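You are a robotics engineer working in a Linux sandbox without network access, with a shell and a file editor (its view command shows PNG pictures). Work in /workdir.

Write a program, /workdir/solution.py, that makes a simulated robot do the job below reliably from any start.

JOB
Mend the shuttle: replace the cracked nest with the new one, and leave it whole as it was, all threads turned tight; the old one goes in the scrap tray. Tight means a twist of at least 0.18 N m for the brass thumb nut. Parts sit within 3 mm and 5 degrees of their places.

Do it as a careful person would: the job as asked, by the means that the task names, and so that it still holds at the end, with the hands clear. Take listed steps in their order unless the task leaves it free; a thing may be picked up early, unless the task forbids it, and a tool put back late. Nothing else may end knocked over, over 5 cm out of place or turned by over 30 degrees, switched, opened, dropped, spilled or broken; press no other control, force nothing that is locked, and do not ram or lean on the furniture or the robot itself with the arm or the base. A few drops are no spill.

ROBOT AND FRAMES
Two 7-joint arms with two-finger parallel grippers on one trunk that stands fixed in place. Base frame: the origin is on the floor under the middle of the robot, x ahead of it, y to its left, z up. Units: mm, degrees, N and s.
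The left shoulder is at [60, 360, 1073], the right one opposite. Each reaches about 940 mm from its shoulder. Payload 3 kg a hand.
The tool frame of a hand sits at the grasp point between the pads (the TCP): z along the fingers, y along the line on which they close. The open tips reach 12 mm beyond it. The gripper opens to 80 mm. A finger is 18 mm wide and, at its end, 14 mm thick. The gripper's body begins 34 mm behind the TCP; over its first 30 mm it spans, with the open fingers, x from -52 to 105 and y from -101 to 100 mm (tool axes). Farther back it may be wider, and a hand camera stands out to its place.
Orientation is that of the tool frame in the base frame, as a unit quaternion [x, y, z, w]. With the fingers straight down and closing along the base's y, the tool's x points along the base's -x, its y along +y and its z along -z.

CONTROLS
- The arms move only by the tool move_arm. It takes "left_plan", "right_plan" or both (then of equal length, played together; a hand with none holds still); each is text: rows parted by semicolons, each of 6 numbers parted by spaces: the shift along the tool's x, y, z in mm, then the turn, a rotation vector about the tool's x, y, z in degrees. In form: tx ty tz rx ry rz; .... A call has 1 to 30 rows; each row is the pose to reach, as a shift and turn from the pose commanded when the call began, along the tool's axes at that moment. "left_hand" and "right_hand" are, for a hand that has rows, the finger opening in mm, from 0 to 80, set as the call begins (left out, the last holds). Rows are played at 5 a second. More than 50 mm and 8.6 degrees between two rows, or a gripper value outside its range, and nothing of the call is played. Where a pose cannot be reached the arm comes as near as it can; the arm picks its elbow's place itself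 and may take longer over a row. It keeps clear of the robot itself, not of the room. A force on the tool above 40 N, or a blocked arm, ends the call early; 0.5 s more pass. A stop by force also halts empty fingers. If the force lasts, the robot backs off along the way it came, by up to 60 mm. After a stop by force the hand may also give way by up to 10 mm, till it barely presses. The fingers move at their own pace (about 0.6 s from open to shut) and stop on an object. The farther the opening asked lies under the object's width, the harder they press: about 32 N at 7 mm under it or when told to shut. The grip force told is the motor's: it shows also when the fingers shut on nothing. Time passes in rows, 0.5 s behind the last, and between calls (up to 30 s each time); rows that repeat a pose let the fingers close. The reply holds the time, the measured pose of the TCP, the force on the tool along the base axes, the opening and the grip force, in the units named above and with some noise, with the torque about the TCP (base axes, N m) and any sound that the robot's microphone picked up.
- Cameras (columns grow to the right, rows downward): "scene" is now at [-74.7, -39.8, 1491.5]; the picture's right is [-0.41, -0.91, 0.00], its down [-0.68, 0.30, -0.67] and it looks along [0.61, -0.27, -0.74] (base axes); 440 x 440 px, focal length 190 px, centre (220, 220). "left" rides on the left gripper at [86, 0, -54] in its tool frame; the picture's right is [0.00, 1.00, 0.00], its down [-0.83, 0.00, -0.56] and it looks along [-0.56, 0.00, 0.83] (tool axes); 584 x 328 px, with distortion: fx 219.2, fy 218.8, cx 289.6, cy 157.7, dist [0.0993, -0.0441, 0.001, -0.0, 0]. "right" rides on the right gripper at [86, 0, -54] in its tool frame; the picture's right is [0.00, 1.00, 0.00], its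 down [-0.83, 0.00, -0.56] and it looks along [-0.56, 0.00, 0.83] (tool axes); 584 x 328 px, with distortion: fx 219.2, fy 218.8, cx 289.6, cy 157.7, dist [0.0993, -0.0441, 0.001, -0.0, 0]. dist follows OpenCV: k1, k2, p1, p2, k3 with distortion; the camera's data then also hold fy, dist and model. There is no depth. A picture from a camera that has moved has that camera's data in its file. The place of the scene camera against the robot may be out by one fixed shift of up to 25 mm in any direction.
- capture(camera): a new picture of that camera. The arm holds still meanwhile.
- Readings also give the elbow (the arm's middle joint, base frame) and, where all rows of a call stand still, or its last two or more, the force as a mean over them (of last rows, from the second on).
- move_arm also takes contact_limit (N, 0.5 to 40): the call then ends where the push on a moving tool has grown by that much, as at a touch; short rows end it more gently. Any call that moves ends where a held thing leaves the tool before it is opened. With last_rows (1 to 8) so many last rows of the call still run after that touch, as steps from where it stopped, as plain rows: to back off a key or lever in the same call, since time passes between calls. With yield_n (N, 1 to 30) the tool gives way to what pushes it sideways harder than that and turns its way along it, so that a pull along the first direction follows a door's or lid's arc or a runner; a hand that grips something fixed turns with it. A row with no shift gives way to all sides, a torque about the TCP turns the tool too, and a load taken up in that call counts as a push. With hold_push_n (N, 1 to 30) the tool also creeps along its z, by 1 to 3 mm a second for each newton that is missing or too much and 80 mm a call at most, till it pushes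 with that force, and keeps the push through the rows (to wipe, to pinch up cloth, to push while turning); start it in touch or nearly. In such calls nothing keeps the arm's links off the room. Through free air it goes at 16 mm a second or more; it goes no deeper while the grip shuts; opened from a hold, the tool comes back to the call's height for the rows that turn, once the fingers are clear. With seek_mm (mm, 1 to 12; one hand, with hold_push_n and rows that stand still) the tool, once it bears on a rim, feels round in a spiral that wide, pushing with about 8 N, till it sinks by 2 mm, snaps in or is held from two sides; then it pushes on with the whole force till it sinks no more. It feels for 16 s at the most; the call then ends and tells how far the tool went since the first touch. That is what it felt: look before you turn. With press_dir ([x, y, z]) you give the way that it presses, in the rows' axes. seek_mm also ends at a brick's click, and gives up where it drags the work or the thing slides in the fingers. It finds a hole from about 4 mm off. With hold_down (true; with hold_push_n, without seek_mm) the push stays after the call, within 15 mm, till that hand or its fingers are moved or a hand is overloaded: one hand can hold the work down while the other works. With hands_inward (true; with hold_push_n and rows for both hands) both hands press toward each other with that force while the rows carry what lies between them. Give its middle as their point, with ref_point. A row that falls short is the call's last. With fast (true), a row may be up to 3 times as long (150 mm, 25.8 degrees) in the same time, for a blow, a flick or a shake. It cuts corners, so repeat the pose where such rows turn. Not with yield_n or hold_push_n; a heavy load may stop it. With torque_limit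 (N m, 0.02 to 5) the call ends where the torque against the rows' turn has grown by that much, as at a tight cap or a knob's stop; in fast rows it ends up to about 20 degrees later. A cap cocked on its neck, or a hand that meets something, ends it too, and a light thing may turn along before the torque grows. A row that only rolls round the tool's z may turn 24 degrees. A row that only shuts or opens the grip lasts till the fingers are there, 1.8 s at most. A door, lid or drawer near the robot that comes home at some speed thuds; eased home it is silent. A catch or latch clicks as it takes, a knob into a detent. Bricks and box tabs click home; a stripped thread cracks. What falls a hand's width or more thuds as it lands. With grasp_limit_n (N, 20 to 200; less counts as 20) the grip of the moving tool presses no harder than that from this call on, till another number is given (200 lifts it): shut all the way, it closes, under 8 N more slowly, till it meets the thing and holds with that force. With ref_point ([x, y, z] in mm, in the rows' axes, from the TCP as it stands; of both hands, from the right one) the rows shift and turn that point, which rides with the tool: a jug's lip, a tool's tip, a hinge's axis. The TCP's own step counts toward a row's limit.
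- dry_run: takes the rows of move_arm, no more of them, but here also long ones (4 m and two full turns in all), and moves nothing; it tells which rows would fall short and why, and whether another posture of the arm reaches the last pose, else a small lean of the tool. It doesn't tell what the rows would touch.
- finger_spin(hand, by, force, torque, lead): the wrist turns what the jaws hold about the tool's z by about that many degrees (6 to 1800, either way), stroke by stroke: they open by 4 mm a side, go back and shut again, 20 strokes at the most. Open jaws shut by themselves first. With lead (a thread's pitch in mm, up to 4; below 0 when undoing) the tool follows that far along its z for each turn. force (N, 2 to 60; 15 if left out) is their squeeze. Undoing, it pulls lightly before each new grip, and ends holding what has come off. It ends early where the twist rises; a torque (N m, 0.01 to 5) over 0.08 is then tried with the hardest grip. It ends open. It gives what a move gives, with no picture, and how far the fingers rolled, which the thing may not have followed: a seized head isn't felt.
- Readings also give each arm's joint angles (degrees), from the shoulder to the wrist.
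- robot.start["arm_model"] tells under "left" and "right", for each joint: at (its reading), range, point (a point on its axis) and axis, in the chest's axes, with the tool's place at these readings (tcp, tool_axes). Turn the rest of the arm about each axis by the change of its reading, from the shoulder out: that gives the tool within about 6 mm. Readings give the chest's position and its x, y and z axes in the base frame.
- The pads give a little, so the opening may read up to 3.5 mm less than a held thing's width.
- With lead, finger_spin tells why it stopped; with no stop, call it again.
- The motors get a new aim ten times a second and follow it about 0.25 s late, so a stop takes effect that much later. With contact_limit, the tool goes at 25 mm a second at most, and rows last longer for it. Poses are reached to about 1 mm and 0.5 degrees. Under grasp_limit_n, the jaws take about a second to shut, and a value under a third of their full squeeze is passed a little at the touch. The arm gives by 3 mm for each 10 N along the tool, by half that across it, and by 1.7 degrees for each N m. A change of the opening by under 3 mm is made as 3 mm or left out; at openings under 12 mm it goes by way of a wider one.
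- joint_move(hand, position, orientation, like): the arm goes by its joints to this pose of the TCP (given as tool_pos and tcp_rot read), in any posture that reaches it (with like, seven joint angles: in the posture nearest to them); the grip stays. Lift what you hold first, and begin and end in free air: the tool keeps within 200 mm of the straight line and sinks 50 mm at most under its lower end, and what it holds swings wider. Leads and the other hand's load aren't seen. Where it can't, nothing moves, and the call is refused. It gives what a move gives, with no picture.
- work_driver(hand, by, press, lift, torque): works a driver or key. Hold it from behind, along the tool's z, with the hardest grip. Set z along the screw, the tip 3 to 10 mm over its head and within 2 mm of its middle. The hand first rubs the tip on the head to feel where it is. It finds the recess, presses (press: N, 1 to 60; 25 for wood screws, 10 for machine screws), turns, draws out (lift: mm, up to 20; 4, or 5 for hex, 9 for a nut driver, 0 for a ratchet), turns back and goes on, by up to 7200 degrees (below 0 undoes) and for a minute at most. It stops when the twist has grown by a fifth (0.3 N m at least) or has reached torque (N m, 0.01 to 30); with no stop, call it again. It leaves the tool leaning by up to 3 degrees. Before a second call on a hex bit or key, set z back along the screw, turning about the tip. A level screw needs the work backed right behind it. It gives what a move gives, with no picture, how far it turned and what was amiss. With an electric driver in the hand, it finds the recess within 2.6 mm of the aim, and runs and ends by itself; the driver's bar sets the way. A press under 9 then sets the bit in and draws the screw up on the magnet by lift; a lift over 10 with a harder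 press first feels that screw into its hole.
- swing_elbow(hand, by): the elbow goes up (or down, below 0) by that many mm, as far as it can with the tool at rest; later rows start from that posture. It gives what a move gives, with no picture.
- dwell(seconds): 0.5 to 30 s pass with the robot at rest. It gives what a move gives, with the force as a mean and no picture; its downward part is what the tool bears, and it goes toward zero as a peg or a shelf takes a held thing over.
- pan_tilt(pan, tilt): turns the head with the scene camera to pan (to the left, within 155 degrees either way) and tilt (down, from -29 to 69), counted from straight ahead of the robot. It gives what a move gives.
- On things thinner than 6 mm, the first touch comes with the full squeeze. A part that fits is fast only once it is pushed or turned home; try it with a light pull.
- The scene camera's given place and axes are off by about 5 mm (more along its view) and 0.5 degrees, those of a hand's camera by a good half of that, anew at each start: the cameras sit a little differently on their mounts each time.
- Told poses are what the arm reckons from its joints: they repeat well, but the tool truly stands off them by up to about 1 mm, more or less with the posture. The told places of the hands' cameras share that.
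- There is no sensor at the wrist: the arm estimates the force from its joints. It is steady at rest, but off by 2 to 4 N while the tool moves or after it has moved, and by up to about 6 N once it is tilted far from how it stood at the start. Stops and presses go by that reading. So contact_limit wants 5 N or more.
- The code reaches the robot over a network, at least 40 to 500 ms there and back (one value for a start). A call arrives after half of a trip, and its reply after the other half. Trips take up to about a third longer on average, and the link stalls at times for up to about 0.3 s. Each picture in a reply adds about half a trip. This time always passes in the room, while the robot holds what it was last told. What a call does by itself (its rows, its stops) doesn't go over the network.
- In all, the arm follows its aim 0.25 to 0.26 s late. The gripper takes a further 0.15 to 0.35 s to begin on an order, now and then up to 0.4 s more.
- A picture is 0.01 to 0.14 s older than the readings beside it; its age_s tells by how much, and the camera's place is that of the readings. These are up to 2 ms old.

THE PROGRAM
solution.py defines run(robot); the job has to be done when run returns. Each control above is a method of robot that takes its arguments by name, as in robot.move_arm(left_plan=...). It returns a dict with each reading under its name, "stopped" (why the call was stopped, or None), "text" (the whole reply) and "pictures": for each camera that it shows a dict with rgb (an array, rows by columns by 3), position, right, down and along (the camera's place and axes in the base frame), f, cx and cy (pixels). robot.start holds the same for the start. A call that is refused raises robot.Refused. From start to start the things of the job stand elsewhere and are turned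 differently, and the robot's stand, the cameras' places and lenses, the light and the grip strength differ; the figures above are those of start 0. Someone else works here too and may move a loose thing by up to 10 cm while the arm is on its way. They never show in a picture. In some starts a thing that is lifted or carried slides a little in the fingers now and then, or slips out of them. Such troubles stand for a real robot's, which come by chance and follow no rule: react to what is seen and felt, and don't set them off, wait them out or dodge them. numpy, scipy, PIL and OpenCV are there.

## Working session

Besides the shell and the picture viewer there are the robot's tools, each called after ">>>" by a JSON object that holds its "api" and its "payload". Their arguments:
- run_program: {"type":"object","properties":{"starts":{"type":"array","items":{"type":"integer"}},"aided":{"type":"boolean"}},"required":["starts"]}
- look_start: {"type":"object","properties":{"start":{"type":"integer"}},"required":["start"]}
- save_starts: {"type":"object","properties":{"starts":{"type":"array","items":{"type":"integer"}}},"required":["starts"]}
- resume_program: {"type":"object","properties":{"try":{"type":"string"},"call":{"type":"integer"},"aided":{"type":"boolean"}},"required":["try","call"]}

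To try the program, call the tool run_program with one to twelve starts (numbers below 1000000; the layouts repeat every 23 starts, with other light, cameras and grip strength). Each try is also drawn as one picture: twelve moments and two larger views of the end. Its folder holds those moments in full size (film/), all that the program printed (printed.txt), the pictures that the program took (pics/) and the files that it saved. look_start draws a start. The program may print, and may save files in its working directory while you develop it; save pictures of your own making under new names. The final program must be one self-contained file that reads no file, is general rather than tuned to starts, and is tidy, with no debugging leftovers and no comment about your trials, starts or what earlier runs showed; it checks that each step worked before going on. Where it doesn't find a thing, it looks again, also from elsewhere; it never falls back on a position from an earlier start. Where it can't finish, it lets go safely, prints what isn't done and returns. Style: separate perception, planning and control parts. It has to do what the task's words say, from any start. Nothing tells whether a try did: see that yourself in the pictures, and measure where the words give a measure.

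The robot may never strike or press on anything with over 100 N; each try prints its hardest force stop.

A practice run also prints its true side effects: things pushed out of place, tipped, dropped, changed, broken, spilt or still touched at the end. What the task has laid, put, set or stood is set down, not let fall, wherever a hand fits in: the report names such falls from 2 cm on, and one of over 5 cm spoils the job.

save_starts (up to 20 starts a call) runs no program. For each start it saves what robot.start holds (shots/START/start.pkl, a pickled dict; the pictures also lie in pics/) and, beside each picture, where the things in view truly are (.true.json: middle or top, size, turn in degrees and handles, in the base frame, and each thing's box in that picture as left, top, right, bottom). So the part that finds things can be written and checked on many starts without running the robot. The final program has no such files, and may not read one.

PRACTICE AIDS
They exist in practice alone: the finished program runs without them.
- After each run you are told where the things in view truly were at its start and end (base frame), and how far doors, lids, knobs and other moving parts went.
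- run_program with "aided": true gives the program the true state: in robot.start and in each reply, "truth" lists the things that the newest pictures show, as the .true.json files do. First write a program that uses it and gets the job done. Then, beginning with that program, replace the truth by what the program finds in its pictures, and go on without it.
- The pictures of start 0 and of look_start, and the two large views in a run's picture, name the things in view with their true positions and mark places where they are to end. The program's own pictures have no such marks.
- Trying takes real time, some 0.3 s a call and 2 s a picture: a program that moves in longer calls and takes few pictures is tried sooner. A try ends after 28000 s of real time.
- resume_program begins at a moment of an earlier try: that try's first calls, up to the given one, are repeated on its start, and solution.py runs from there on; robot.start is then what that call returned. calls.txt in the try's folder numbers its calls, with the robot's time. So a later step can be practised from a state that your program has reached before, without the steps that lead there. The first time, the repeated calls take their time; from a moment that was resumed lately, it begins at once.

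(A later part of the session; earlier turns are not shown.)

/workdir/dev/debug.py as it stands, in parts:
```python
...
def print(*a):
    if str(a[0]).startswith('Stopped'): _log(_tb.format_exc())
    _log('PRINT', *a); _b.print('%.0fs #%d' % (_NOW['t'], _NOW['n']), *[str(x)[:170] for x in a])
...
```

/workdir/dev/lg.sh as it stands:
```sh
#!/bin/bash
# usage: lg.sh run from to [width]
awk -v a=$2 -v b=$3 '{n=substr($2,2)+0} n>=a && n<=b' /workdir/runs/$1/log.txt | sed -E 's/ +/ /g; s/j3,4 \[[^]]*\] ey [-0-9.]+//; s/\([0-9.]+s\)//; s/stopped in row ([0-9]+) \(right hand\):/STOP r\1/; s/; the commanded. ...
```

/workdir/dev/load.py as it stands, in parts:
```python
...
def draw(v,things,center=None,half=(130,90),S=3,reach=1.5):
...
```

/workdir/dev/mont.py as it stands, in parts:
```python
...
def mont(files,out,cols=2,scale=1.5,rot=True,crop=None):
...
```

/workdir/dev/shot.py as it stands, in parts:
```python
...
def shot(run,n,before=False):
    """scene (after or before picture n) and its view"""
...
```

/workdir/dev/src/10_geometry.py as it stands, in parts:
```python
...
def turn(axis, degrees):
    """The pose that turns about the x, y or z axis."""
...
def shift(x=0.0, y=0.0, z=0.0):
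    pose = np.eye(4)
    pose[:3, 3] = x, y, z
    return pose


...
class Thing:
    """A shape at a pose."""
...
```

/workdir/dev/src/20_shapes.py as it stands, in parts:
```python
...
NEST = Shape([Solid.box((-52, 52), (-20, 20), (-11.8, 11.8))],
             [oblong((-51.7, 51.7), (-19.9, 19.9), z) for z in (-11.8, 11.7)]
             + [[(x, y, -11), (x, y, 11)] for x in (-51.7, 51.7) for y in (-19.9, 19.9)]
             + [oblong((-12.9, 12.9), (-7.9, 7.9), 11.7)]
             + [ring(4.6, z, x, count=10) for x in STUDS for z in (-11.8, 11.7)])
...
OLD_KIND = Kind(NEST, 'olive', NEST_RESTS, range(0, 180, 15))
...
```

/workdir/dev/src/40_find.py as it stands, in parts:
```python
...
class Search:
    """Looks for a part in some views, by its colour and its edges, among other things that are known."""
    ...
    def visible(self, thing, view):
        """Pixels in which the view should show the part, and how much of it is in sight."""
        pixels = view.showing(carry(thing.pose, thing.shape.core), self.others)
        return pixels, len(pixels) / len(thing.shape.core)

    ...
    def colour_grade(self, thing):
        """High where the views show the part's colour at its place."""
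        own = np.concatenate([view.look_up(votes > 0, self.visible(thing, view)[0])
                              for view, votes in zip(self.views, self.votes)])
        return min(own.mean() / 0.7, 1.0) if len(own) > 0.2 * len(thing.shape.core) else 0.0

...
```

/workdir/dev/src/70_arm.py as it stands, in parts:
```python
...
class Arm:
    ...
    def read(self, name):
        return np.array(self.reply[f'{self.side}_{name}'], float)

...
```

>>> {"api": "run_program", "payload": {"starts": [23,26,28,29,31,32,10,17], "aided": true}}

```text
start 23: the program ran to its end; ended at 2019 s after 1447 calls; force stops 0; side effects: none; picture: runs/027_start23/film.png
truly, at the start (base frame, mm): new nest middle [642.0, -404.0, 732.0], turned 47.0 degrees; brass thumb nut middle [770.0, -207.0, 765.0], turned -90.0 degrees; brass thumb nut middle [770.0, -283.0, 765.0], turned -90.0 degrees; cracked nest middle [770.0, -245.0, 744.0], turned -90.0 degrees; scrap tray top [716.0, 1.0, 724.0], turned -91.0 degrees; power lever middle [772.0, 257.0, 811.0], turned to -22.0 degrees (shut -22.0, open 22.0); white plug middle [651.0, 142.0, 726.0], turned -180.0 degrees; white plug middle [605.0, 142.0, 726.0], turned 180.0 degrees; scrap tray middle [716.0, 1.0, 740.0], turned -91.0 degrees; white test lead middle [628.0, 259.0, 722.0]; green test lead middle [791.0, 106.0, 722.0]; green plug middle [908.0, 129.0, 726.0], turned -90.0 degrees
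truly, at the end (base frame, mm): new nest middle [770.0, -245.0, 744.0], turned 90.0 degrees; brass thumb nut middle [770.0, -207.0, 771.0], turned -58.0 degrees; brass thumb nut middle [770.0, -283.0, 765.0], turned -56.0 degrees; cracked nest middle [779.0, -178.0, 752.0], turned 179.0 degrees; scrap tray top [716.0, 1.0, 724.0], turned -91.0 degrees; scrap tray middle [716.0, 1.0, 740.0], turned -91.0 degrees; white test lead middle [628.0, 259.0, 722.0]; white plug middle [605.0, 142.0, 726.0], turned 180.0 degrees; power lever middle [772.0, 257.0, 811.0], turned to -22.0 degrees (shut -22.0, open 22.0); white plug middle [651.0, 142.0, 726.0], turned -180.0 degrees; green test lead middle [791.0, 106.0, 722.0]; leaflet middle [1034.0, -202.0, 853.0], turned -72.0 degrees
truly, parts that move: power lever turns from -22 (shut) to 22 (open) degrees: -22 at the start, -22 to -22 on the way, -22 at the end
198s #100 Trouble: the second nut slipped out of the fingers
216s #112 Trouble: stopped in row 1 (right hand): the force on the tool changed by as much as was asked; the commanded pose now lies on the row's line, as far along as the tool got
264s #142 Trouble: the old nest slipped out of the fingers
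293s #161 Trouble: the old nest slipped out of the fingers
308s #170 Trouble: there is no room to grasp the old nest
354s #185 Trouble: the new nest slipped out of the fingers
388s #207 Trouble: there is no room to grasp the old nest
437s #226 Trouble: there is no room to grasp the old nest
571s #286 Trouble: there is no room to grasp the old nest
614s #303 Trouble: there is no room to grasp the old nest
807s #446 Trouble: the second nut does not get tight
977s #589 Trouble: the second nut does not get tight
1148s #731 Trouble: the second nut does not get tight
1320s #874 Trouble: the second nut does not get tight
1492s #1016 Trouble: the second nut does not get tight
1664s #1159 Trouble: the second nut does not get tight
1835s #1302 Trouble: the second nut does not get tight
2013s #1444 Trouble: the second nut does not get tight
2019s #1447 Not done: the old nest is not in the scrap tray; the second nut is not tight on the new nest

start 26: the program ran to its end; ended at 1122 s after 640 calls; force stops 0; side effects: none; picture: runs/027_start26/film.png
truly, at the start (base frame, mm): new nest middle [650.0, -316.0, 732.0], turned 109.0 degrees; brass thumb nut middle [770.0, -257.0, 765.0], turned -90.0 degrees; brass thumb nut middle [770.0, -333.0, 765.0], turned -90.0 degrees; cracked nest middle [770.0, -295.0, 744.0], turned -90.0 degrees; scrap tray top [715.0, -65.0, 724.0], turned -85.0 degrees; power lever middle [772.0, 207.0, 811.0], turned to -22.0 degrees (shut -22.0, open 22.0); white plug middle [651.0, 92.0, 726.0], turned -180.0 degrees; scrap tray middle [715.0, -65.0, 740.0], turned -85.0 degrees; white plug middle [605.0, 92.0, 726.0], turned 180.0 degrees; green test lead middle [791.0, 56.0, 722.0]; white test lead middle [628.0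, 209.0, 722.0]; green plug middle [908.0, 33.0, 726.0], turned -90.0 degrees; green plug middle [908.0, 79.0, 726.0], turned -90.0 degrees
truly, at the end (base frame, mm): new nest middle [770.0, -295.0, 744.0], turned -90.0 degrees; brass thumb nut middle [770.0, -257.0, 765.0], turned -12.0 degrees; brass thumb nut middle [770.0, -333.0, 765.0], turned 17.0 degrees; cracked nest middle [714.0, -65.0, 736.0], turned -175.0 degrees; scrap tray top [715.0, -64.0, 724.0], turned -85.0 degrees; scrap tray middle [715.0, -64.0, 740.0], turned -85.0 degrees; white test lead middle [628.0, 209.0, 722.0]; white plug middle [651.0, 92.0, 726.0], turned -180.0 degrees; white plug middle [605.0, 92.0, 726.0], turned 180.0 degrees; power lever middle [772.0, 207.0, 811.0], turned to -22.0 degrees (shut -22.0, open 22.0); green test lead middle [791.0, 56.0, 722.0]; green plug middle [908.0, 33.0, 726.0], turned -90.0 degrees; leaflet middle [1043.0, -235.0, 853.0], turned -109.0 degrees
truly, parts that move: power lever turns from -22 (shut) to 22 (open) degrees: -22 at the start, -22 to -22 on the way, -22 at the end
223s #122 Trouble: the old nest slipped out of the fingers
330s #179 Trouble: the new nest slipped out of the fingers
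440s #235 Trouble: the new nest cannot be set down as it is held
498s #270 Trouble: the new nest cannot be set down as it is held
531s #290 Trouble: the new nest cannot be set down as it is held
645s #360 Trouble: the new nest cannot be taken the right way
751s #427 Trouble: the new nest cannot be set down as it is held
785s #448 Trouble: the new nest cannot be set down as it is held
1122s #640 The shuttle is mended.

start 28: the program ran to its end; ended at 1842 s after 1092 calls; force stops 1, the hardest at 40 N; side effects: none; picture: runs/027_start28/film.png
truly, at the start (base frame, mm): new nest middle [743.0, -422.0, 732.0], turned 33.0 degrees; brass thumb nut middle [770.0, -207.0, 765.0], turned -90.0 degrees; brass thumb nut middle [770.0, -283.0, 765.0], turned -90.0 degrees; cracked nest middle [770.0, -245.0, 744.0], turned -90.0 degrees; scrap tray top [682.0, -30.0, 724.0], turned -103.0 degrees; white plug middle [605.0, 142.0, 726.0], turned 180.0 degrees; white plug middle [651.0, 142.0, 726.0], turned -180.0 degrees
truly, at the end (base frame, mm): new nest middle [770.0, -245.0, 744.0], turned -90.0 degrees; brass thumb nut middle [770.0, -207.0, 765.0], turned 172.0 degrees; brass thumb nut middle [770.0, -283.0, 765.0], turned 14.0 degrees; cracked nest middle [682.0, -30.0, 744.0], turned 167.0 degrees; scrap tray top [682.0, -30.0, 724.0], turned -103.0 degrees; scrap tray middle [682.0, -30.0, 740.0], turned -103.0 degrees; white test lead middle [628.0, 259.0, 722.0]; white plug middle [605.0, 142.0, 726.0], turned 180.0 degrees; power lever middle [772.0, 257.0, 811.0], turned to -22.0 degrees (shut -22.0, open 22.0); white plug middle [651.0, 142.0, 726.0], turned -180.0 degrees; green test lead middle [791.0, 106.0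, 722.0]
truly, parts that move: power lever turns from -22 (shut) to 22 (open) degrees: -22 at the start, -22 to -22 on the way, -22 at the end
229s #123 Trouble: the old nest slipped out of the fingers
303s #165 Trouble: the new nest slipped out of the fingers
456s #254 Trouble: the old nest is not where it was
506s #287 Trouble: the old nest is not where it was
555s #319 Trouble: the old nest is not where it was
607s #351 Trouble: the old nest is not where it was
655s #381 Trouble: the old nest is not where it was
707s #413 Trouble: the old nest is not where it was
760s #446 Trouble: the old nest is not where it was
812s #479 Trouble: the old nest is not where it was
896s #530 Trouble: the old nest is not where it was
944s #560 Trouble: the old nest is not where it was
1005s #593 Trouble: the old nest is not where it was
1056s #626 Trouble: the old nest is not where it was
1108s #659 Trouble: the old nest is not where it was
1159s #689 Trouble: the old nest is not where it was
1212s #722 Trouble: the old nest is not where it was
1262s #752 Trouble: the old nest is not where it was
1398s #830 Trouble: the old nest is not where it was
1450s #862 Trouble: the old nest is not where it was
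1504s #895 Trouble: the old nest is not where it was
1554s #926 Trouble: the old nest is not where it was
1610s #958 Trouble: the old nest is not where it was
1676s #997 Trouble: the old nest is not where it was
1765s #1052 Trouble: the old nest is not where it was
1820s #1083 Trouble: the old nest is not where it was
1842s #1092 Not done: the first nut is not tight on the new nest

start 29: the program ran to its end; ended at 600 s after 306 calls; force stops 0; side effects: none; picture: runs/027_start29/film.png
truly, at the start (base frame, mm): new nest middle [661.0, -352.0, 732.0], turned 17.0 degrees; brass thumb nut middle [770.0, -257.0, 765.0], turned -90.0 degrees; brass thumb nut middle [770.0, -333.0, 765.0], turned -90.0 degrees; cracked nest middle [770.0, -295.0, 744.0], turned -90.0 degrees; scrap tray top [723.0, -58.0, 724.0], turned -97.0 degrees; power lever middle [772.0, 207.0, 811.0], turned to -22.0 degrees (shut -22.0, open 22.0); white plug middle [605.0, 92.0, 726.0], turned 180.0 degrees; white plug middle [651.0, 92.0, 726.0], turned -180.0 degrees; scrap tray middle [723.0, -58.0, 740.0], turned -97.0 degrees; green test lead middle [791.0, 56.0, 722.0]; white test lead middle [628.0, 209.0, 722.0]; green plug middle [908.0, 33.0, 726.0], turned -90.0 degrees
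truly, at the end (base frame, mm): new nest middle [769.0, -295.0, 744.0], turned 90.0 degrees; brass thumb nut middle [770.0, -257.0, 765.0], turned 25.0 degrees; brass thumb nut middle [770.0, -333.0, 765.0], turned 21.0 degrees; cracked nest middle [723.0, -58.0, 736.0], turned 173.0 degrees; scrap tray top [723.0, -58.0, 724.0], turned -97.0 degrees; scrap tray middle [723.0, -58.0, 740.0], turned -97.0 degrees; white test lead middle [628.0, 209.0, 722.0]; white plug middle [651.0, 92.0, 726.0], turned -180.0 degrees; white plug middle [605.0, 92.0, 726.0], turned 180.0 degrees; power lever middle [772.0, 207.0, 811.0], turned to -22.0 degrees (shut -22.0, open 22.0); green test lead middle [791.0, 56.0, 722.0]; green plug middle [908.0, 33.0, 726.0], turned -90.0 degrees
truly, parts that move: power lever turns from -22 (shut) to 22 (open) degrees: -22 at the start, -22 to -22 on the way, -22 at the end
241s #122 Trouble: the old nest slipped out of the fingers
318s #163 Trouble: the new nest slipped out of the fingers
600s #306 The shuttle is mended.

start 31: the program ran to its end; ended at 734 s after 376 calls; force stops 0; side effects: none; picture: runs/027_start31/film.png
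truly, at the start (base frame, mm): new nest middle [661.0, -398.0, 732.0], turned -57.0 degrees; brass thumb nut middle [770.0, -207.0, 765.0], turned -90.0 degrees; brass thumb nut middle [770.0, -283.0, 765.0], turned -90.0 degrees; cracked nest middle [770.0, -245.0, 744.0], turned -90.0 degrees; scrap tray top [701.0, -5.0, 724.0], turned -86.0 degrees; white plug middle [605.0, 142.0, 726.0], turned 180.0 degrees; white plug middle [651.0, 142.0, 726.0], turned -180.0 degrees
truly, at the end (base frame, mm): new nest middle [770.0, -245.0, 744.0], turned 90.0 degrees; brass thumb nut middle [770.0, -207.0, 765.0], turned -23.0 degrees; brass thumb nut middle [770.0, -283.0, 765.0], turned -33.0 degrees; cracked nest middle [700.0, -5.0, 736.0], turned 4.0 degrees; scrap tray top [701.0, -5.0, 724.0], turned -86.0 degrees; scrap tray middle [701.0, -5.0, 740.0], turned -86.0 degrees; white test lead middle [628.0, 259.0, 722.0]; white plug middle [605.0, 142.0, 726.0], turned 180.0 degrees; power lever middle [772.0, 257.0, 811.0], turned to -22.0 degrees (shut -22.0, open 22.0); white plug middle [651.0, 142.0, 726.0], turned -180.0 degrees; green test lead middle [791.0, 106.0, 722.0]
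truly, parts that move: power lever turns from -22 (shut) to 22 (open) degrees: -22 at the start, -22 to -22 on the way, -22 at the end
235s #119 Trouble: the old nest slipped out of the fingers
315s #160 Trouble: the new nest slipped out of the fingers
447s #226 Trouble: the new nest slipped out of the fingers
734s #376 The shuttle is mended.

start 32: the program ran to its end; ended at 660 s after 321 calls; force stops 0; side effects: none; picture: runs/027_start32/film.png
truly, at the start (base frame, mm): new nest middle [694.0, -470.0, 732.0], turned 29.0 degrees; brass thumb nut middle [770.0, -207.0, 765.0], turned -90.0 degrees; brass thumb nut middle [770.0, -283.0, 765.0], turned -90.0 degrees; cracked nest middle [770.0, -245.0, 744.0], turned -90.0 degrees; scrap tray top [703.0, -32.0, 724.0], turned -70.0 degrees; scrap tray middle [703.0, -32.0, 740.0], turned -70.0 degrees; white plug middle [605.0, 142.0, 726.0], turned 180.0 degrees; white plug middle [651.0, 142.0, 726.0], turned -180.0 degrees; power lever middle [772.0, 257.0, 811.0], turned to -22.0 degrees (shut -22.0, open 22.0); green test lead middle [791.0, 106.0, 722.0]; white test lead middle [628.0, 259.0, 722.0]
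truly, at the end (base frame, mm): new nest middle [770.0, -245.0, 744.0], turned -90.0 degrees; brass thumb nut middle [770.0, -207.0, 765.0], turned 24.0 degrees; brass thumb nut middle [770.0, -283.0, 765.0], turned 22.0 degrees; cracked nest middle [715.0, -17.0, 736.0], turned -162.0 degrees; scrap tray top [703.0, -32.0, 724.0], turned -70.0 degrees; scrap tray middle [703.0, -32.0, 740.0], turned -70.0 degrees; white test lead middle [628.0, 259.0, 722.0]; white plug middle [605.0, 142.0, 726.0], turned 180.0 degrees; power lever middle [772.0, 257.0, 811.0], turned to -22.0 degrees (shut -22.0, open 22.0); white plug middle [651.0, 142.0, 726.0], turned -180.0 degrees; green test lead middle [791.0, 106.0, 722.0]; leaflet middle [1022.0, -214.0, 853.0], turned -79.0 degrees
truly, parts that move: power lever turns from -22 (shut) to 22 (open) degrees: -22 at the start, -22 to -22 on the way, -22 at the end
254s #123 Trouble: the old nest slipped out of the fingers
314s #157 Trouble: the new nest slipped out of the fingers
356s #177 Trouble: the new nest slipped out of the fingers
660s #321 The shuttle is mended.

start 10: the program ran to its end; ended at 730 s after 360 calls; force stops 0; side effects: none; picture: runs/027_start10/film.png
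truly, at the start (base frame, mm): new nest middle [657.0, -432.0, 732.0], turned -16.0 degrees; brass thumb nut middle [770.0, -207.0, 765.0], turned -90.0 degrees; brass thumb nut middle [770.0, -283.0, 765.0], turned -90.0 degrees; cracked nest middle [770.0, -245.0, 744.0], turned -90.0 degrees; scrap tray top [813.0, -40.0, 724.0], turned -112.0 degrees; white plug middle [651.0, 142.0, 726.0], turned -180.0 degrees; white plug middle [605.0, 142.0, 726.0], turned 180.0 degrees; power lever middle [772.0, 257.0, 811.0], turned to -22.0 degrees (shut -22.0, open 22.0); scrap tray middle [813.0, -40.0, 740.0], turned -112.0 degrees; green test lead middle [791.0, 106.0, 722.0]; white test lead middle [628.0, 259.0, 722.0]; green plug middle [908.0, 83.0, 726.0], turned -90.0 degrees; green plug middle [908.0, 129.0, 726.0], turned -90.0 degrees
truly, at the end (base frame, mm): new nest middle [770.0, -245.0, 744.0], turned 90.0 degrees; brass thumb nut middle [770.0, -207.0, 765.0], turned 35.0 degrees; brass thumb nut middle [770.0, -283.0, 765.0], turned 45.0 degrees; cracked nest middle [817.0, -34.0, 736.0], turned -23.0 degrees; scrap tray top [816.0, -34.0, 724.0], turned -113.0 degrees; scrap tray middle [816.0, -34.0, 740.0], turned -113.0 degrees; white test lead middle [628.0, 259.0, 722.0]; white plug middle [605.0, 142.0, 726.0], turned 180.0 degrees; power lever middle [772.0, 257.0, 811.0], turned to -22.0 degrees (shut -22.0, open 22.0); white plug middle [651.0, 142.0, 726.0], turned -180.0 degrees; green test lead middle [791.0, 106.0, 722.0]
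truly, parts that move: power lever turns from -22 (shut) to 22 (open) degrees: -22 at the start, -22 to -22 on the way, -22 at the end
237s #121 Trouble: the old nest slipped out of the fingers
378s #175 Trouble: the old nest cannot be set down as it is held
455s #217 Trouble: the new nest slipped out of the fingers
730s #360 The shuttle is mended.

start 17: the program ran to its end; ended at 1819 s after 678 calls; force stops 0; side effects: none; picture: runs/027_start17/film.png
truly, at the start (base frame, mm): new nest middle [900.0, -343.0, 732.0], turned -128.0 degrees; brass thumb nut middle [770.0, -207.0, 765.0], turned -90.0 degrees; brass thumb nut middle [770.0, -283.0, 765.0], turned -90.0 degrees; cracked nest middle [770.0, -245.0, 744.0], turned -90.0 degrees; scrap tray top [678.0, -37.0, 724.0], turned -69.0 degrees; power lever middle [772.0, 257.0, 811.0], turned to -22.0 degrees (shut -22.0, open 22.0); white plug middle [651.0, 142.0, 726.0], turned -180.0 degrees; white plug middle [605.0, 142.0, 726.0], turned 180.0 degrees; green test lead middle [791.0, 106.0, 722.0]; scrap tray middle [678.0, -37.0, 740.0], turned -69.0 degrees; white test lead middle [628.0, 259.0, 722.0]; green plug middle [908.0, 129.0, 726.0], turned -90.0 degrees; green plug middle [908.0, 83.0, 726.0], turned -90.0 degrees
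truly, at the end (base frame, mm): new nest middle [764.0, -396.0, 772.0], turned -85.0 degrees; brass thumb nut middle [638.0, -185.0, 729.0], turned 63.0 degrees; brass thumb nut middle [656.0, -275.0, 729.0], turned 95.0 degrees; cracked nest middle [678.0, -36.0, 736.0], turned -162.0 degrees; scrap tray top [678.0, -37.0, 724.0], turned -69.0 degrees; scrap tray middle [678.0, -37.0, 740.0], turned -69.0 degrees; white test lead middle [628.0, 259.0, 722.0]; white plug middle [605.0, 142.0, 726.0], turned 180.0 degrees; power lever middle [772.0, 257.0, 811.0], turned to -22.0 degrees (shut -22.0, open 22.0); white plug middle [651.0, 142.0, 726.0], turned -180.0 degrees; green test lead middle [791.0, 106.0, 722.0]
truly, parts that move: power lever turns from -22 (shut) to 22 (open) degrees: -22 at the start, -22 to -22 on the way, -22 at the end
257s #117 Trouble: the old nest slipped out of the fingers
289s #135 Trouble: the new nest slipped out of the fingers
529s #227 Trouble: the new nest cannot be taken the right way
729s #302 Trouble: the new nest cannot be taken the right way
939s #377 Trouble: the new nest cannot be taken the right way
1148s #452 Trouble: the new nest cannot be taken the right way
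1377s #527 Trouble: the new nest cannot be taken the right way
1608s #602 Trouble: the new nest cannot be taken the right way
1815s #677 Trouble: the new nest cannot be taken the right way
1818s #678 Not done: the new nest is not on the shuttle; the first nut is not tight on the new nest; the second nut is not tight on the new nest
```

```bash
cd /workdir; dev/lg.sh 027_start23 96 114 190 | grep -v "observe *$" | head -50; echo; dev/lg.sh 027_start23 136 170 190 | grep -v "anywhere\| m[0-9]" | head -50
```

```text
 190.3 #96 m11 hand=39.0 -> [ 769.4 -206.8 776.9] [-100.4 0.1 0.1] w 38.6 g 0.1 F [-0.9, 1.5, 0.4] Tz 0.18  
 191.9 #97 m2 hand=0.0 -> [ 769.8 -206.6 777.2] [-100.1 0.1 -0.1] w 26.4 g 40.8 F [1.3, 2.0, 0.0] Tz 0.17  
 194.5 #98 m10 -> [ 769.7 -206.5 778.1] [120.5 0.4 0.1] w 26.4 g 40.7 F [0.3, 0.2, -0.1] Tz 0.02  
 196.7 #99 m8 contact_limit=6 -> [ 769.4 -206.4 786.2] [120.2 0.5 0.1] w 26.4 g 41.1 F [0.6, 0.6, -0.6] Tz -0.02  
 198.0 #100 m1 contact_limit=15 -> [ 769.6 -206.4 796.5] [120.2 0.5 0.1] w 0.0 g 32.1 F [0.0, 0.6, 0.1] Tz -0.11  STOP r1 the held thing left the tool
 198.0 #100 PRINT Trouble: the second nut slipped out of the fingers
 198.0 #100 BACK_OFF
 199.0 #101 m1 hand=12.0 -> [ 769.6 -206.3 796.4] [120.2 0.5 0.1] w 12.0 g 0.1 F [-0.1, 0.5, 0.2] Tz -0.12  
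 199.9 #102 m1 contact_limit=15 -> [ 769.4 -206.4 799.1] [120.2 0.5 0.1] w 12.0 g 0.1 F [-1.4, 1.1, -1.3] Tz -0.07  
 199.9 #102 HUNT second nut
 200.8 #103 m1 -> [ 769.4 -206.3 804.1] [120.3 0.5 0.1] w 12.0 g 0.0 F [0.0, 3.3, -0.6] Tz -0.04  
 204.9 #104 m17 hand=80.0 -> [ 717.4 -206.3 870. ] [-0.1 -0.2 -0.1] w 79.7 g 0.0 F [-0.1, 1.7, 0.6] Tz -0.12  
 204.9 #105 . anywhere brass 0.89 [ 775.3 -206.8 767.3] h-30.0 t0.0 
 204.9 #105 . observe orange 0.96, green 0.95, brass 0.90 ERR second nut [ 5.3 0.2 -6.7] 
 204.9 #105 PARK second nut
 204.9 #105 PICK_UP second nut
 204.9 #105 . grasp second nut [ 775.3 -206.8 771.8] [ 0. -0. -0.] off [0. 0. 4.5] op 44 
 207.5 #106 m3 hand=44.0 -> [ 774.9 -207.2 826.4] [ 0.1 0.2 -0. ] w 43.7 g 0.1 F [0.2, 2.1, 0.6] Tz -0.02  
 207.5 #107 . anywhere brass 0.91 [ 768.2 -206.8 776.3] h-180.0 t0.0 
 207.5 #107 . observe shuttle 0.85 [ 769.7 -244.7 719.9] h90.1 t0.0, brass 0.70 ERR second nut [-1.8 0.2 2.3] 
 207.5 #107 . grasp second nut [ 768.2 -206.8 779.3] [ 0. -0. -0.] off [0. 0. 3.] op 44 
 209.3 #108 m1 hand=44.0 -> [ 767.6 -206.4 834.5] [ 0.1 -0. -0. ] w 43.7 g 0.2 F [0.5, -0.4, -0.2] Tz 0.05  
 212.2 #109 m2 contact_limit=8 -> [ 768.5 -206.4 778.6] [ 0.1 0.1 -0. ] w 43.7 g 0.0 F [0.3, 1.1, -0.3] Tz 0.27  
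 212.2 #110 . observe shuttle 0.71 [ 769.4 -244.3 720. ] h90.2 t0.0, brass 0.86 ERR second nut [-1.4 0.4 2.3] 
 214.5 #111 m2 hand=0.0 -> [ 768.5 -206.5 778.9] [ 0.1 0.1 -0. ] w 26.9 g 40.4 F [0.4, 0.4, -0.7] Tz 0.26  
 215.8 #112 m2 contact_limit=15 -> [ 768.4 -206.5 778.6] [ 0.1 0.1 -0. ] w 26.9 g 41.8 F [2.2, 1.6, 0.1] Tz 0.2  STOP r1 the force on the tool changed by as much as was asked
 215.8 #112 PRINT Trouble: STOP r1 the force on the tool changed by as much as was asked
 215.8 #112 BACK_OFF
 218.6 #113 m11 contact_limit=12 -> [ 768.7 -206.8 801.4] [ 0.1 0.1 -0. ] w 26.9 g 41.5 F [-0.4, 2.7, -1.1] Tz -0.06  
 218.6 #113 SET_ASIDE
 218.6 #113 SET_DOWN
 220.9 #114 m8 -> [ 637.2 -166.4 782. ] [ 0.1 0.1 -0. ] w 26.9 g 41.1 F [-0.3, 0.7, 1.3] Tz 0.2  

 255.9 #137 . observe shuttle 0.78 [ 769.4 -245.2 720. ] h90.1 t0.0, brass 0.97, brass 0.90  
 255.9 #137 . grasp old nest [ 769.4 -245.2 747. ] [-89.9 -0. -0. ] off [0. 0. 3.] op 57 
 260.0 #140 . observe shuttle 0.77 [ 769.5 -245.1 719.8] h90.1 t0.0, brass 0.91  
 264.1 #142 PRINT Trouble: the old nest slipped out of the fingers
 264.1 #142 BACK_OFF
 266.9 #144 HUNT old nest
 271.1 #147 . observe orange 0.96, green 0.94, brass 0.95, brass 0.80 
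 271.1 #147 SCRAP old nest
 271.1 #147 PICK_UP old nest
 271.1 #147 . grasp old nest [ 770.3 -244.6 746.4] [89.9 -0. -0. ] off [0. 0. 3.] op 57 
 276.8 #149 . observe shuttle 0.82 [ 769.2 -244.3 719.5] h90.1 t0.0, olive 0.94, brass 0.88, brass 0.97 ERR second nut [-1.4 1.1 -0.7] 
 276.8 #149 . grasp old nest [ 769.9 -244.1 746.4] [89.9 -0. -0. ] off [0. 0. 3.] op 57 
 280.9 #152 . observe shuttle 0.80 [ 769.5 -244.8 719.8] h90.1 t0.0, olive 0.93, brass 0.93, brass 0.94 
 285.6 #155 . in_hand 0.93 [ 0.1 -0.1 3. ] axis [ 0.4 -0. -57.3] 
 285.6 #155 . observe shuttle 0.82 [ 769.2 -244.4 719.3] h90.2 t0.0, brass 0.90, brass 0.97 
 285.6 #155 SET_DOWN
 288.5 #157 INJECT old nest 3 16 [ 757. -183.4 819.2]
 293.3 #161 PRINT Trouble: the old nest slipped out of the fingers
 293.3 #161 BACK_OFF
 294.6 #162 HUNT old nest
 297.0 #164 . observe orange 0.95, brass 0.89, brass 0.96 
 297.0 #164 EXAMINE old nest
 300.5 #166 . observe orange 0.98 
 303.9 #168 . observe orange 0.94, brass 0.85 
 308.4 #170 . observe green 0.97, brass 0.94, brass 0.90 
 308.4 #170 . identify old nest [ 778.7 -178.2 751.6] h178.7 t90.0 
 308.4 #170 SCRAP old nest
 308.4 #170 PICK_UP old nest
 308.4 #170 . grasp None 
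 308.4 #170 . grasp None 
 308.4 #170 . grasp None 
 308.4 #170 . grasp None 
 308.4 #170 PRINT Trouble: there is no room to grasp the old nest
 308.4 #170 BACK_OFF
 308.4 #170 FIT new nest
 308.4 #170 PICK_UP new nest
 308.4 #170 . grasp new nest [ 641.9 -405.1 734.4] [47.5 -0. 0. ] off [0. 0. 3.] op 57 
```

```bash
cd /workdir; dev/lg.sh 027_start17 130 230 170 | grep -v "anywhere\| m[0-9]\|joint" | head -90
```

```text
 283.5 #131 INJECT new nest 2 8 [ 857.6 -327.7 810.2]
 288.8 #135 PRINT Trouble: the new nest slipped out of the fingers
 288.8 #135 BACK_OFF
 290.2 #136 HUNT new nest
 293.5 #138 . observe ERR first nut [ 0.8 -1.4 -0.2] ERR old nest [ 1.4 -1.8 -0.1] 
 293.5 #138 EXAMINE new nest
 297.3 #140 . observe ERR first nut [ 0.8 -1.4 -0.2] ERR old nest [ 1.4 -1.8 -0.1] 
 300.8 #142 . observe orange 0.98, brass 0.91 ERR old nest [ 1.4 -1.8 -0.1] 
 306.2 #144 . observe ERR old nest [ 1.4 -1.8 -0.1] 
 306.2 #144 . identify new nest [ 868.8 -311.4 740.1] h85.2 t90.0 
 306.2 #144 FIT new nest
 306.2 #144 PICK_UP new nest
 306.2 #144 . grasp None 
 306.2 #144 . grasp None 
 306.2 #144 . grasp new nest [ 870.8 -287.5 755.1] [127.2 40. 0. ] off [ 8.7 0. 26.9] op 66 
 329.1 #148 . observe green 0.88 ERR old nest [ 1.4 -1.8 -0.1] ERR new nest [ 0.4 -1.5 0.1] 
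 329.1 #148 . grasp None 
 329.1 #148 . grasp None 
 329.1 #148 . grasp new nest [ 870.4 -287.5 755.1] [127.3 40. 0. ] off [ 8.7 0. 26.9] op 66 
 343.0 #151 . observe green 0.89 ERR old nest [ 1.4 -1.8 -0.1] ERR new nest [ 0.8 -1.5 0.1] 
 348.6 #154 . in_hand 0.94 [ 6.7 0. 23.4] axis [ 0.2 -57.3 0.2] 
 348.6 #154 . observe ERR old nest [ 1.4 -1.8 -0.1] 
 348.6 #154 SET_ASIDE
 348.6 #154 SET_DOWN
 353.5 #157 . in_hand 0.96 [ 6.5 -0. 24.1] axis [ 0.2 -57.3 0.3] 
 353.5 #157 . observe ERR old nest [ 1.4 -1.8 -0.1] 
 359.0 #159 . touch_down 0.7 
 363.5 #162 . observe green 0.90, brass 0.97, brass 0.98 ERR old nest [ 1.4 -1.8 -0.1] 
 363.5 #162 PICK_UP new nest
 363.5 #162 . grasp None 
 363.5 #162 . grasp None 
 363.5 #162 . grasp new nest [ 752.4 -388.3 743.1] [127.8 40. 0. ] off [16.5 0. 17.7] op 34 
 371.1 #164 . observe green 0.93 ERR old nest [ 1.4 -1.8 -0.1] 
 371.1 #164 . grasp None 
 371.1 #164 . grasp None 
 371.1 #164 . grasp new nest [ 753.1 -388.9 743.1] [127.7 40. 0. ] off [16.5 0. 17.7] op 34 
 380.2 #167 . observe green 0.88 ERR old nest [ 1.4 -1.8 -0.1] 
 385.5 #170 . in_hand 0.94 [16.7 0. 16.3] axis [ 0.2 -57.3 0. ] 
 385.5 #170 . observe ERR old nest [ 1.4 -1.8 -0.1] ERR new nest [-0.8 -1.2 1.5] 
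 385.5 #170 SET_ASIDE
 385.5 #170 SET_DOWN
 396.2 #174 . in_hand 0.95 [16.7 -0.1 16.5] axis [ 0. -57.3 0.1] 
 396.2 #174 . observe ERR old nest [ 1.4 -1.8 -0.1] ERR new nest [-0.5 -1.2 1.3] 
 399.4 #176 . in_hand 0.94 [16.7 -0.1 16.4] axis [ -0. -57.3 0.1] 
 399.4 #176 . observe ERR old nest [ 1.4 -1.8 -0.1] ERR new nest [ 0.4 -1.6 1.2] 
 405.1 #178 . touch_down 0.9 
 409.4 #181 . observe green 0.98 ERR old nest [ 1.4 -1.8 -0.1] 
 409.4 #181 PICK_UP new nest
 409.4 #181 . grasp None 
 409.4 #181 . grasp None 
 409.4 #181 . grasp new nest [ 764.7 -402.3 811.1] [ 1.5 -0. 0. ] off [ 0. 0. 39.] op 41 
 421.9 #184 . observe green 0.95 ERR old nest [ 1.4 -1.8 -0.1] 
 421.9 #184 . grasp None 
 421.9 #184 . grasp None 
 421.9 #184 . grasp new nest [ 764.8 -402.3 811.1] [-0.1 -0. 0. ] off [ 0. 0. 39.] op 41 
 433.6 #187 . observe green 0.94 ERR old nest [ 1.4 -1.8 -0.1] 
 439.0 #190 . in_hand 0.95 [ 0.4 -0. 38.3] axis [ 0.1 -57.3 0.1] 
 439.0 #190 . observe ERR old nest [ 1.4 -1.8 -0.1] ERR new nest [ 0.4 -1.5 1.1] 
 439.0 #190 SET_ASIDE
 439.0 #190 SET_DOWN
 441.1 #192 . in_hand 0.96 [ 0.4 -0.1 38.3] axis [ 0.1 -57.3 0.1] 
 441.1 #192 . observe ERR old nest [ 1.4 -1.8 -0.1] ERR new nest [ 0.2 -1.6 1.3] 
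 446.7 #194 . touch_down 1.0 
 451.2 #197 . observe green 0.95 ERR old nest [ 1.4 -1.8 -0.1] ERR new nest [ 0.5 -1.5 0.1] 
 451.2 #197 PICK_UP new nest
 451.2 #197 . grasp None 
 451.2 #197 . grasp None 
 451.2 #197 . grasp new nest [ 763.5 -396.5 811.1] [-0.1 -0. -0. ] off [ 0. 0. 39.] op 41 
 460.2 #199 . observe green 0.94 ERR old nest [ 1.4 -1.8 -0.1] ERR new nest [ 0.6 -1.4 0.1] 
 460.2 #199 . grasp None 
 460.2 #199 . grasp None 
 460.2 #199 . grasp new nest [ 763.6 -396.4 811.1] [-0.1 -0. -0. ] off [ 0. 0. 39.] op 41 
 472.0 #202 . observe green 0.95 ERR old nest [ 1.4 -1.8 -0.1] ERR new nest [ 1. -1.4 0.1] 
 477.3 #205 . in_hand 0.95 [ 0.4 -0.2 38.7] axis [ -0.2 -57.3 -0.1] 
 477.3 #205 . observe ERR old nest [ 1.4 -1.8 -0.1] ERR new nest [-0.1 -1.5 0.6] 
 477.3 #205 SET_ASIDE
 477.3 #205 SET_DOWN
 479.4 #207 . in_hand 0.95 [ 0.4 -0.2 38.7] axis [ -0.2 -57.3 -0.1] 
 479.4 #207 . observe ERR old nest [ 1.4 -1.8 -0.1] ERR new nest [ 0.7 -1.5 0.9] 
 485.2 #209 . touch_down 0.9 
 489.7 #212 . observe green 0.95 ERR old nest [ 1.4 -1.8 -0.1] ERR new nest [ 0.7 -1.4 0.1] 
 489.7 #212 PICK_UP new nest
 489.7 #212 . grasp None 
 489.7 #212 . grasp None 
 489.7 #212 . grasp new nest [ 764.7 -402.4 811.1] [-0.2 -0. -0. ] off [ 0. 0. 39.] op 41 
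 499.4 #214 . observe green 0.94 ERR old nest [ 1.4 -1.8 -0.1] ERR new nest [ 1. -1.4 0.1] 
 499.4 #214 . grasp None 
 499.4 #214 . grasp None 
 499.4 #214 . grasp new nest [ 765. -402.4 811.1] [-0.2 -0. -0. ] off [ 0. 0. 39.] op 41 
 511.1 #217 . observe green 0.96 ERR old nest [ 1.4 -1.8 -0.1] ERR new nest [ 0.9 -1.6 0.1] 
```

```bash
cd /workdir; dev/lg.sh 027_start28 225 290 170 | grep -v " m[0-9]\|joint" | head -70
```

```text
 434.8 #239 NIP_UP first nut -100 120
 455.7 #254 . anywhere olive 0.00 None 
 455.7 #254 . observe shuttle 0.85 [ 769.9 -245.3 719.4] h89.9 t0.0, orange 0.84, olive 0.35, brass 0.96  
 455.7 #254 PRINT Trouble: the old nest is not where it was
 455.7 #254 BACK_OFF
 455.7 #254 HUNT old nest
 458.4 #256 . anywhere olive 0.85 [682.5 -30.3 743.7] h166.9 t90.0 
 458.4 #256 . observe orange 0.93, brass 0.93  
 458.4 #256 . anywhere olive 0.85 [682.5 -30.3 743.7] h166.9 t90.0 
 458.4 #256 . anywhere olive 0.90 [684.8 -29.8 741.5] h166.7 t88.3 
 458.4 #256 EXAMINE old nest
 461.4 #258 . anywhere olive 0.87 [682.3 -30.2 743.7] h167.0 t90.0 
 461.4 #258 . observe orange 0.92, brass 0.93  
 464.2 #260 . anywhere olive 0.84 [682.2 -30.3 743.7] h167.0 t90.0 
 464.2 #260 . observe orange 0.97  
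 468.6 #262 . anywhere olive 0.92 [682.4 -30. 743.7] h-13.1 t90.0 
 468.6 #262 . observe orange 0.95  
 468.6 #262 . anywhere olive 0.88 [682.4 -30.2 743.7] h-13.0 t90.0 
 468.6 #262 . identify old nest [682.4 -30.2 743.7] h-13.0 t90.0 
 468.6 #262 TIGHTEN first nut
 476.6 #265 . observe shuttle 0.81 [ 769.8 -245.1 719.4] h89.9 t0.0  
 476.6 #265 . gauge first nut 0.2 
 484.7 #272 NIP_UP first nut -100 120
 505.6 #287 . anywhere olive 0.00 None 
 505.6 #287 . observe shuttle 0.85 [ 769.8 -245.2 719.6] h89.9 t0.0, orange 0.96, olive 0.32, brass 0.95  
 505.6 #287 PRINT Trouble: the old nest is not where it was
 505.6 #287 BACK_OFF
 505.6 #287 HUNT old nest
 508.5 #289 . anywhere olive 0.85 [682. -30.4 743.7] h166.9 t90.0 
 508.5 #289 . observe orange 0.91, brass 0.92  
 508.5 #289 . anywhere olive 0.85 [682. -30.4 743.7] h166.9 t90.0 
 508.5 #289 . anywhere olive 0.91 [682.5 -30.2 743.4] h166.8 t89.5 
 508.5 #289 EXAMINE old nest
```

```bash
cd /workdir; dev/lg.sh 027_start23 284 325 170 | grep -v "grasp None" | head -60
```

```text
 568.3 #284 m1 hand=38.6 -> [ 769.8 -282.5 770.8] [57.7 -0. -0. ] w 38.6 g 0.1 F [0.7, 0.7, -0.2] Tz 0.05  
 570.7 #285 m1 contact_limit=15 -> [ 770. -283.1 815.8] [57.7 -0. -0. ] w 38.6 g 0.0 F [-0.8, 2.1, -0.3] Tz -0.16  
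 570.7 #286 . observe shuttle 0.84 [ 769.5 -244.6 719.4] h90.2 t0.0, orange 0.92, olive 0.96, brass 0.96 
 570.7 #286 . gauge first nut 0.2 
 570.7 #286 SCRAP old nest
 570.7 #286 PICK_UP old nest
 570.7 #286 PRINT Trouble: there is no room to grasp the old nest
 570.7 #286 BACK_OFF
 570.7 #286 START_THREAD second nut
 570.7 #286 PICK_UP second nut
 570.7 #286 . grasp second nut [ 637.2 -165.1 734.3] [45. -0. 0.] off [0. 0. 3.] op 44 
 591.9 #287 m5 hand=44.0 -> [ 636.2 -165.4 789.5] [45.3 -0. -0. ] w 43.7 g 0.1 F [1.1, 1.0, -0.1] Tz 0.25  
 591.9 #288 . observe orange 0.91, olive 0.90, brass 0.93 
 591.9 #288 . grasp second nut [ 637.7 -165.7 734.3] [45. -0. 0.] off [0. 0. 3.] op 44 
 593.1 #289 m1 hand=44.0 -> [ 637.3 -166. 789.4] [45.3 -0. -0.1] w 43.7 g 0.0 F [0.9, 0.3, 0.9] Tz 0.27  
 596.0 #290 m2 contact_limit=8 -> [ 637.6 -166. 734.4] [45.3 -0. -0. ] w 43.7 g 0.0 F [-0.3, 2.0, -0.1] Tz 0.09  
 596.0 #291 . observe brass 0.93 
 597.5 #292 m2 hand=0.0 -> [ 637.5 -166.1 734.2] [44.9 -0. -0. ] w 26.9 g 41.1 F [-0.2, 1.3, -0.6] Tz 0.08  
 600.4 #293 m2 contact_limit=15 -> [ 637.6 -166.1 788.9] [44.8 -0. -0.1] w 26.9 g 41.0 F [-0.8, 2.0, -0.6] Tz -0.1  
 600.4 #294 . in_hand 0.94 [-0.3 -0.1 2.6] axis [ 0.5 -0. -57.3] 
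 600.4 #294 . observe orange 1.00, olive 0.89  
 601.8 #295 m1 -> [ 637.7 -166.1 794.7] [44.8 -0. -0. ] w 26.9 g 40.9 F [-1.5, 2.2, 1.0] Tz -0.06  
 606.5 #296 m20 -> [ 769.6 -206.3 788.4] [-89.8 0.5 -0.2] w 26.9 g 41.1 F [1.2, 1.8, 0.4] Tz 0.06  
 606.5 #297 . in_hand 0.91 [-0.1 -0.1 2.5] axis [ -0.2 -0.1 -57.3] 
 606.5 #297 . observe shuttle 0.83 [ 769.4 -244.4 720.2] h90.4 t0.0, olive 0.90  
 607.9 #298 m1 -> [ 769.3 -206.4 786.7] [-89.8 -0.3 0.3] w 26.9 g 41.0 F [-1.3, 0.4, 0.3] Tz -0.01  
 608.8 #299 m1 -> [ 769.5 -206.5 787. ] [-89.8 -0.2 0.3] w 26.9 g 41.1 F [-1.3, 0.4, 0.4] Tz -0.01  
 611.2 #300 m16 contact_limit=6 -> [ 769.9 -206.6 776.9] [-89.8 -0.2 0.2] w 26.9 g 40.8 F [0.2, 2.0, 1.2] Tz 0.04  STOP r9 the force on the tool changed by as much as was
 611.2 #300 . touch_down -0.4 
 612.0 #301 m1 hold_push_n=5 -> [ 769.9 -206.6 776.8] [-98.1 -0.2 0.2] w 26.9 g 41.1 F [3.1, 0.4, 1.6] Tz 0.09  
 613.4 #302 m8 contact_limit=6 -> [ 769.9 -206.6 776.9] [-98. -0.2 0.2] w 26.9 g 40.6 F [1.5, 0.5, 0.4] Tz 0.08  STOP r3 the force on the tool changed by as much as was a
 614.2 #303 m1 -> [ 769.9 -206.6 776.9] [-98. -0.2 0.2] w 26.9 g 41.2 F [3.4, 0.0, 0.0] Tz 0.09  
 614.2 #303 SCRAP old nest
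 614.2 #303 PICK_UP old nest
 614.2 #303 PRINT Trouble: there is no room to grasp the old nest
 614.2 #303 BACK_OFF
 636.3 #304 m1 hand=38.9 -> [ 768.7 -206.4 777. ] [-98. -0.1 0.2] w 38.6 g 0.0 F [0.0, 1.0, 0.9] Tz -0.1  
 637.9 #305 m1 contact_limit=15 -> [ 768.3 -205.8 799.1] [-98. -0.2 0.2] w 38.6 g 0.0 F [-1.4, 0.1, -0.4] Tz -0.06  
 637.9 #305 TIGHTEN second nut
 639.2 #306 m3 hand=44.0 -> [ 769. -206.1 818.1] [-90.2 0.2 0.1] w 43.7 g 0.1 F [0.3, 0.8, 0.2] Tz -0.04  
 639.2 #307 . observe shuttle 0.84 [ 769.4 -244.4 720.3] h90.3 t0.0, olive 0.92  
 639.2 #307 . gauge second nut 6.7 
 640.4 #308 m1 -> [ 769. -206.1 818. ] [-90.3 0.2 0.1] w 43.7 g 0.1 F [0.3, 1.0, 0.2] Tz -0.03  
 641.2 #309 m1 -> [ 769.7 -206.3 818. ] [-89.8 -0. -0.5] w 43.7 g 0.1 F [0.6, 1.1, 1.6] Tz -0.08  
 642.0 #310 m1 -> [ 768.5 -207. 818.1] [-89.8 -0.3 0.3] w 43.7 g 0.1 F [0.4, 0.9, 1.1] Tz 0.05  
 642.9 #311 m1 -> [ 769.1 -206.5 818.8] [-90.3 0.2 0.1] w 43.7 g 0.1 F [0.5, 2.7, 0.5] Tz 0.14  
 645.2 #312 m1 contact_limit=8 -> [ 769.4 -206.6 778.8] [-89.8 -0.1 -0.2] w 43.7 g 0.0 F [-0.4, 2.9, -1.4] Tz 0.09  
 646.2 #313 m2 hand=0.0 -> [ 769.9 -206.2 778.9] [-90. 0. -0.3] w 26.4 g 40.6 F [2.3, 2.3, -0.8] Tz 0.07  
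 647.0 #314 m1 torque_limit=0.3 -> [ 769.9 -206.2 778.9] [-90. 0. -0.2] w 26.4 g 41.1 F [2.6, 2.6, -0.9] Tz 0.06  
 648.3 #315 m2 hand=39.0 -> [ 769.4 -206.3 778.4] [-90. 0. -0.2] w 38.4 g 0.0 F [1.2, 1.8, 0.7] Tz 0.04  
 649.8 #316 m2 hand=0.0 -> [ 769.9 -206.3 778.5] [-90. -0.2 0.1] w 26.4 g 41.3 F [0.1, 0.6, 0.8] Tz 0.05  
 650.7 #317 m1 torque_limit=0.3 -> [ 769.9 -206.3 778.5] [-90. -0.2 0.1] w 26.4 g 40.6 F [0.0, 0.7, 0.7] Tz 0.04  
 652.1 #318 m2 hand=39.0 -> [ 769.9 -206.3 778.5] [-90. -0.2 0.1] w 38.4 g 0.0 F [-0.1, 0.4, 0.6] Tz 0.05  
 653.1 #319 m2 hand=0.0 -> [ 769.9 -206.2 778.4] [-90. -0.2 0.1] w 26.4 g 41.2 F [-0.8, 0.1, 2.9] Tz 0.07  
 654.0 #320 m1 torque_limit=0.3 -> [ 769.9 -206.2 778.4] [-90. -0.2 0.1] w 26.4 g 41.3 F [-0.5, -0.1, 3.0] Tz 0.06  
 655.5 #321 m2 hand=39.0 -> [ 769.4 -206.5 777.5] [-90. 0.2 -0. ] w 38.4 g 0.1 F [-1.2, 1.0, 0.5] Tz 0.07  
 656.9 #322 m2 hand=0.0 -> [ 769.7 -206.5 777.6] [-90. 0.2 -0. ] w 26.4 g 40.5 F [-1.2, 1.3, -0.2] Tz 0.07  
 657.8 #323 m1 torque_limit=0.3 -> [ 769.7 -206.5 777.6] [-90. 0.2 -0. ] w 26.4 g 40.8 F [-1.2, 1.4, -0.1] Tz 0.05  
 659.2 #324 m2 hand=39.0 -> [ 769.7 -206.5 777.7] [-90. 0.2 -0. ] w 38.4 g 0.1 F [-1.3, 1.4, -0.2] Tz 0.05  
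 660.2 #325 m2 hand=0.0 -> [ 769.7 -206.5 777.9] [-90. 0.2 -0. ] w 26.4 g 41.2 F [-0.7, 1.5, -0.3] Tz 0.07  
```

```bash
cd /workdir; python - <<'E'
exec(open('/workdir/dev/shot.py').read())
run='027_start28'; ims=[]
for n in (254,258):
    sc,v=shot(run,n,n==254); th=sc.parts.get('old nest') or Thing(NEST,shift(682.4,-30.2,743.7)@turn('z',-13)@turn('x',90))
    S=Search(OLD_KIND,[v],[t for k,t in sc.parts.items() if k!='old nest']+[sc.shuttle],sc.room)
    print(S.visible(th,v)[1],S.colour_grade(th))
    ims.append(draw(v,[th,sc.parts['tray']],S=2)); m=(v.colours['olive']*255).astype(np.uint8); m=np.dstack([m,m,(v.colours['orange']*255).astype(np.uint8)]); ims.append(cv2.resize(m,None,fx=2,fy=2)[::-1,::-1].copy())
mont(ims,'tmp/m0.png',cols=2,scale=.7,rot=False)
E
```

```text
0.7411764705882353 0.09070294784580499
1.0 1.0
```

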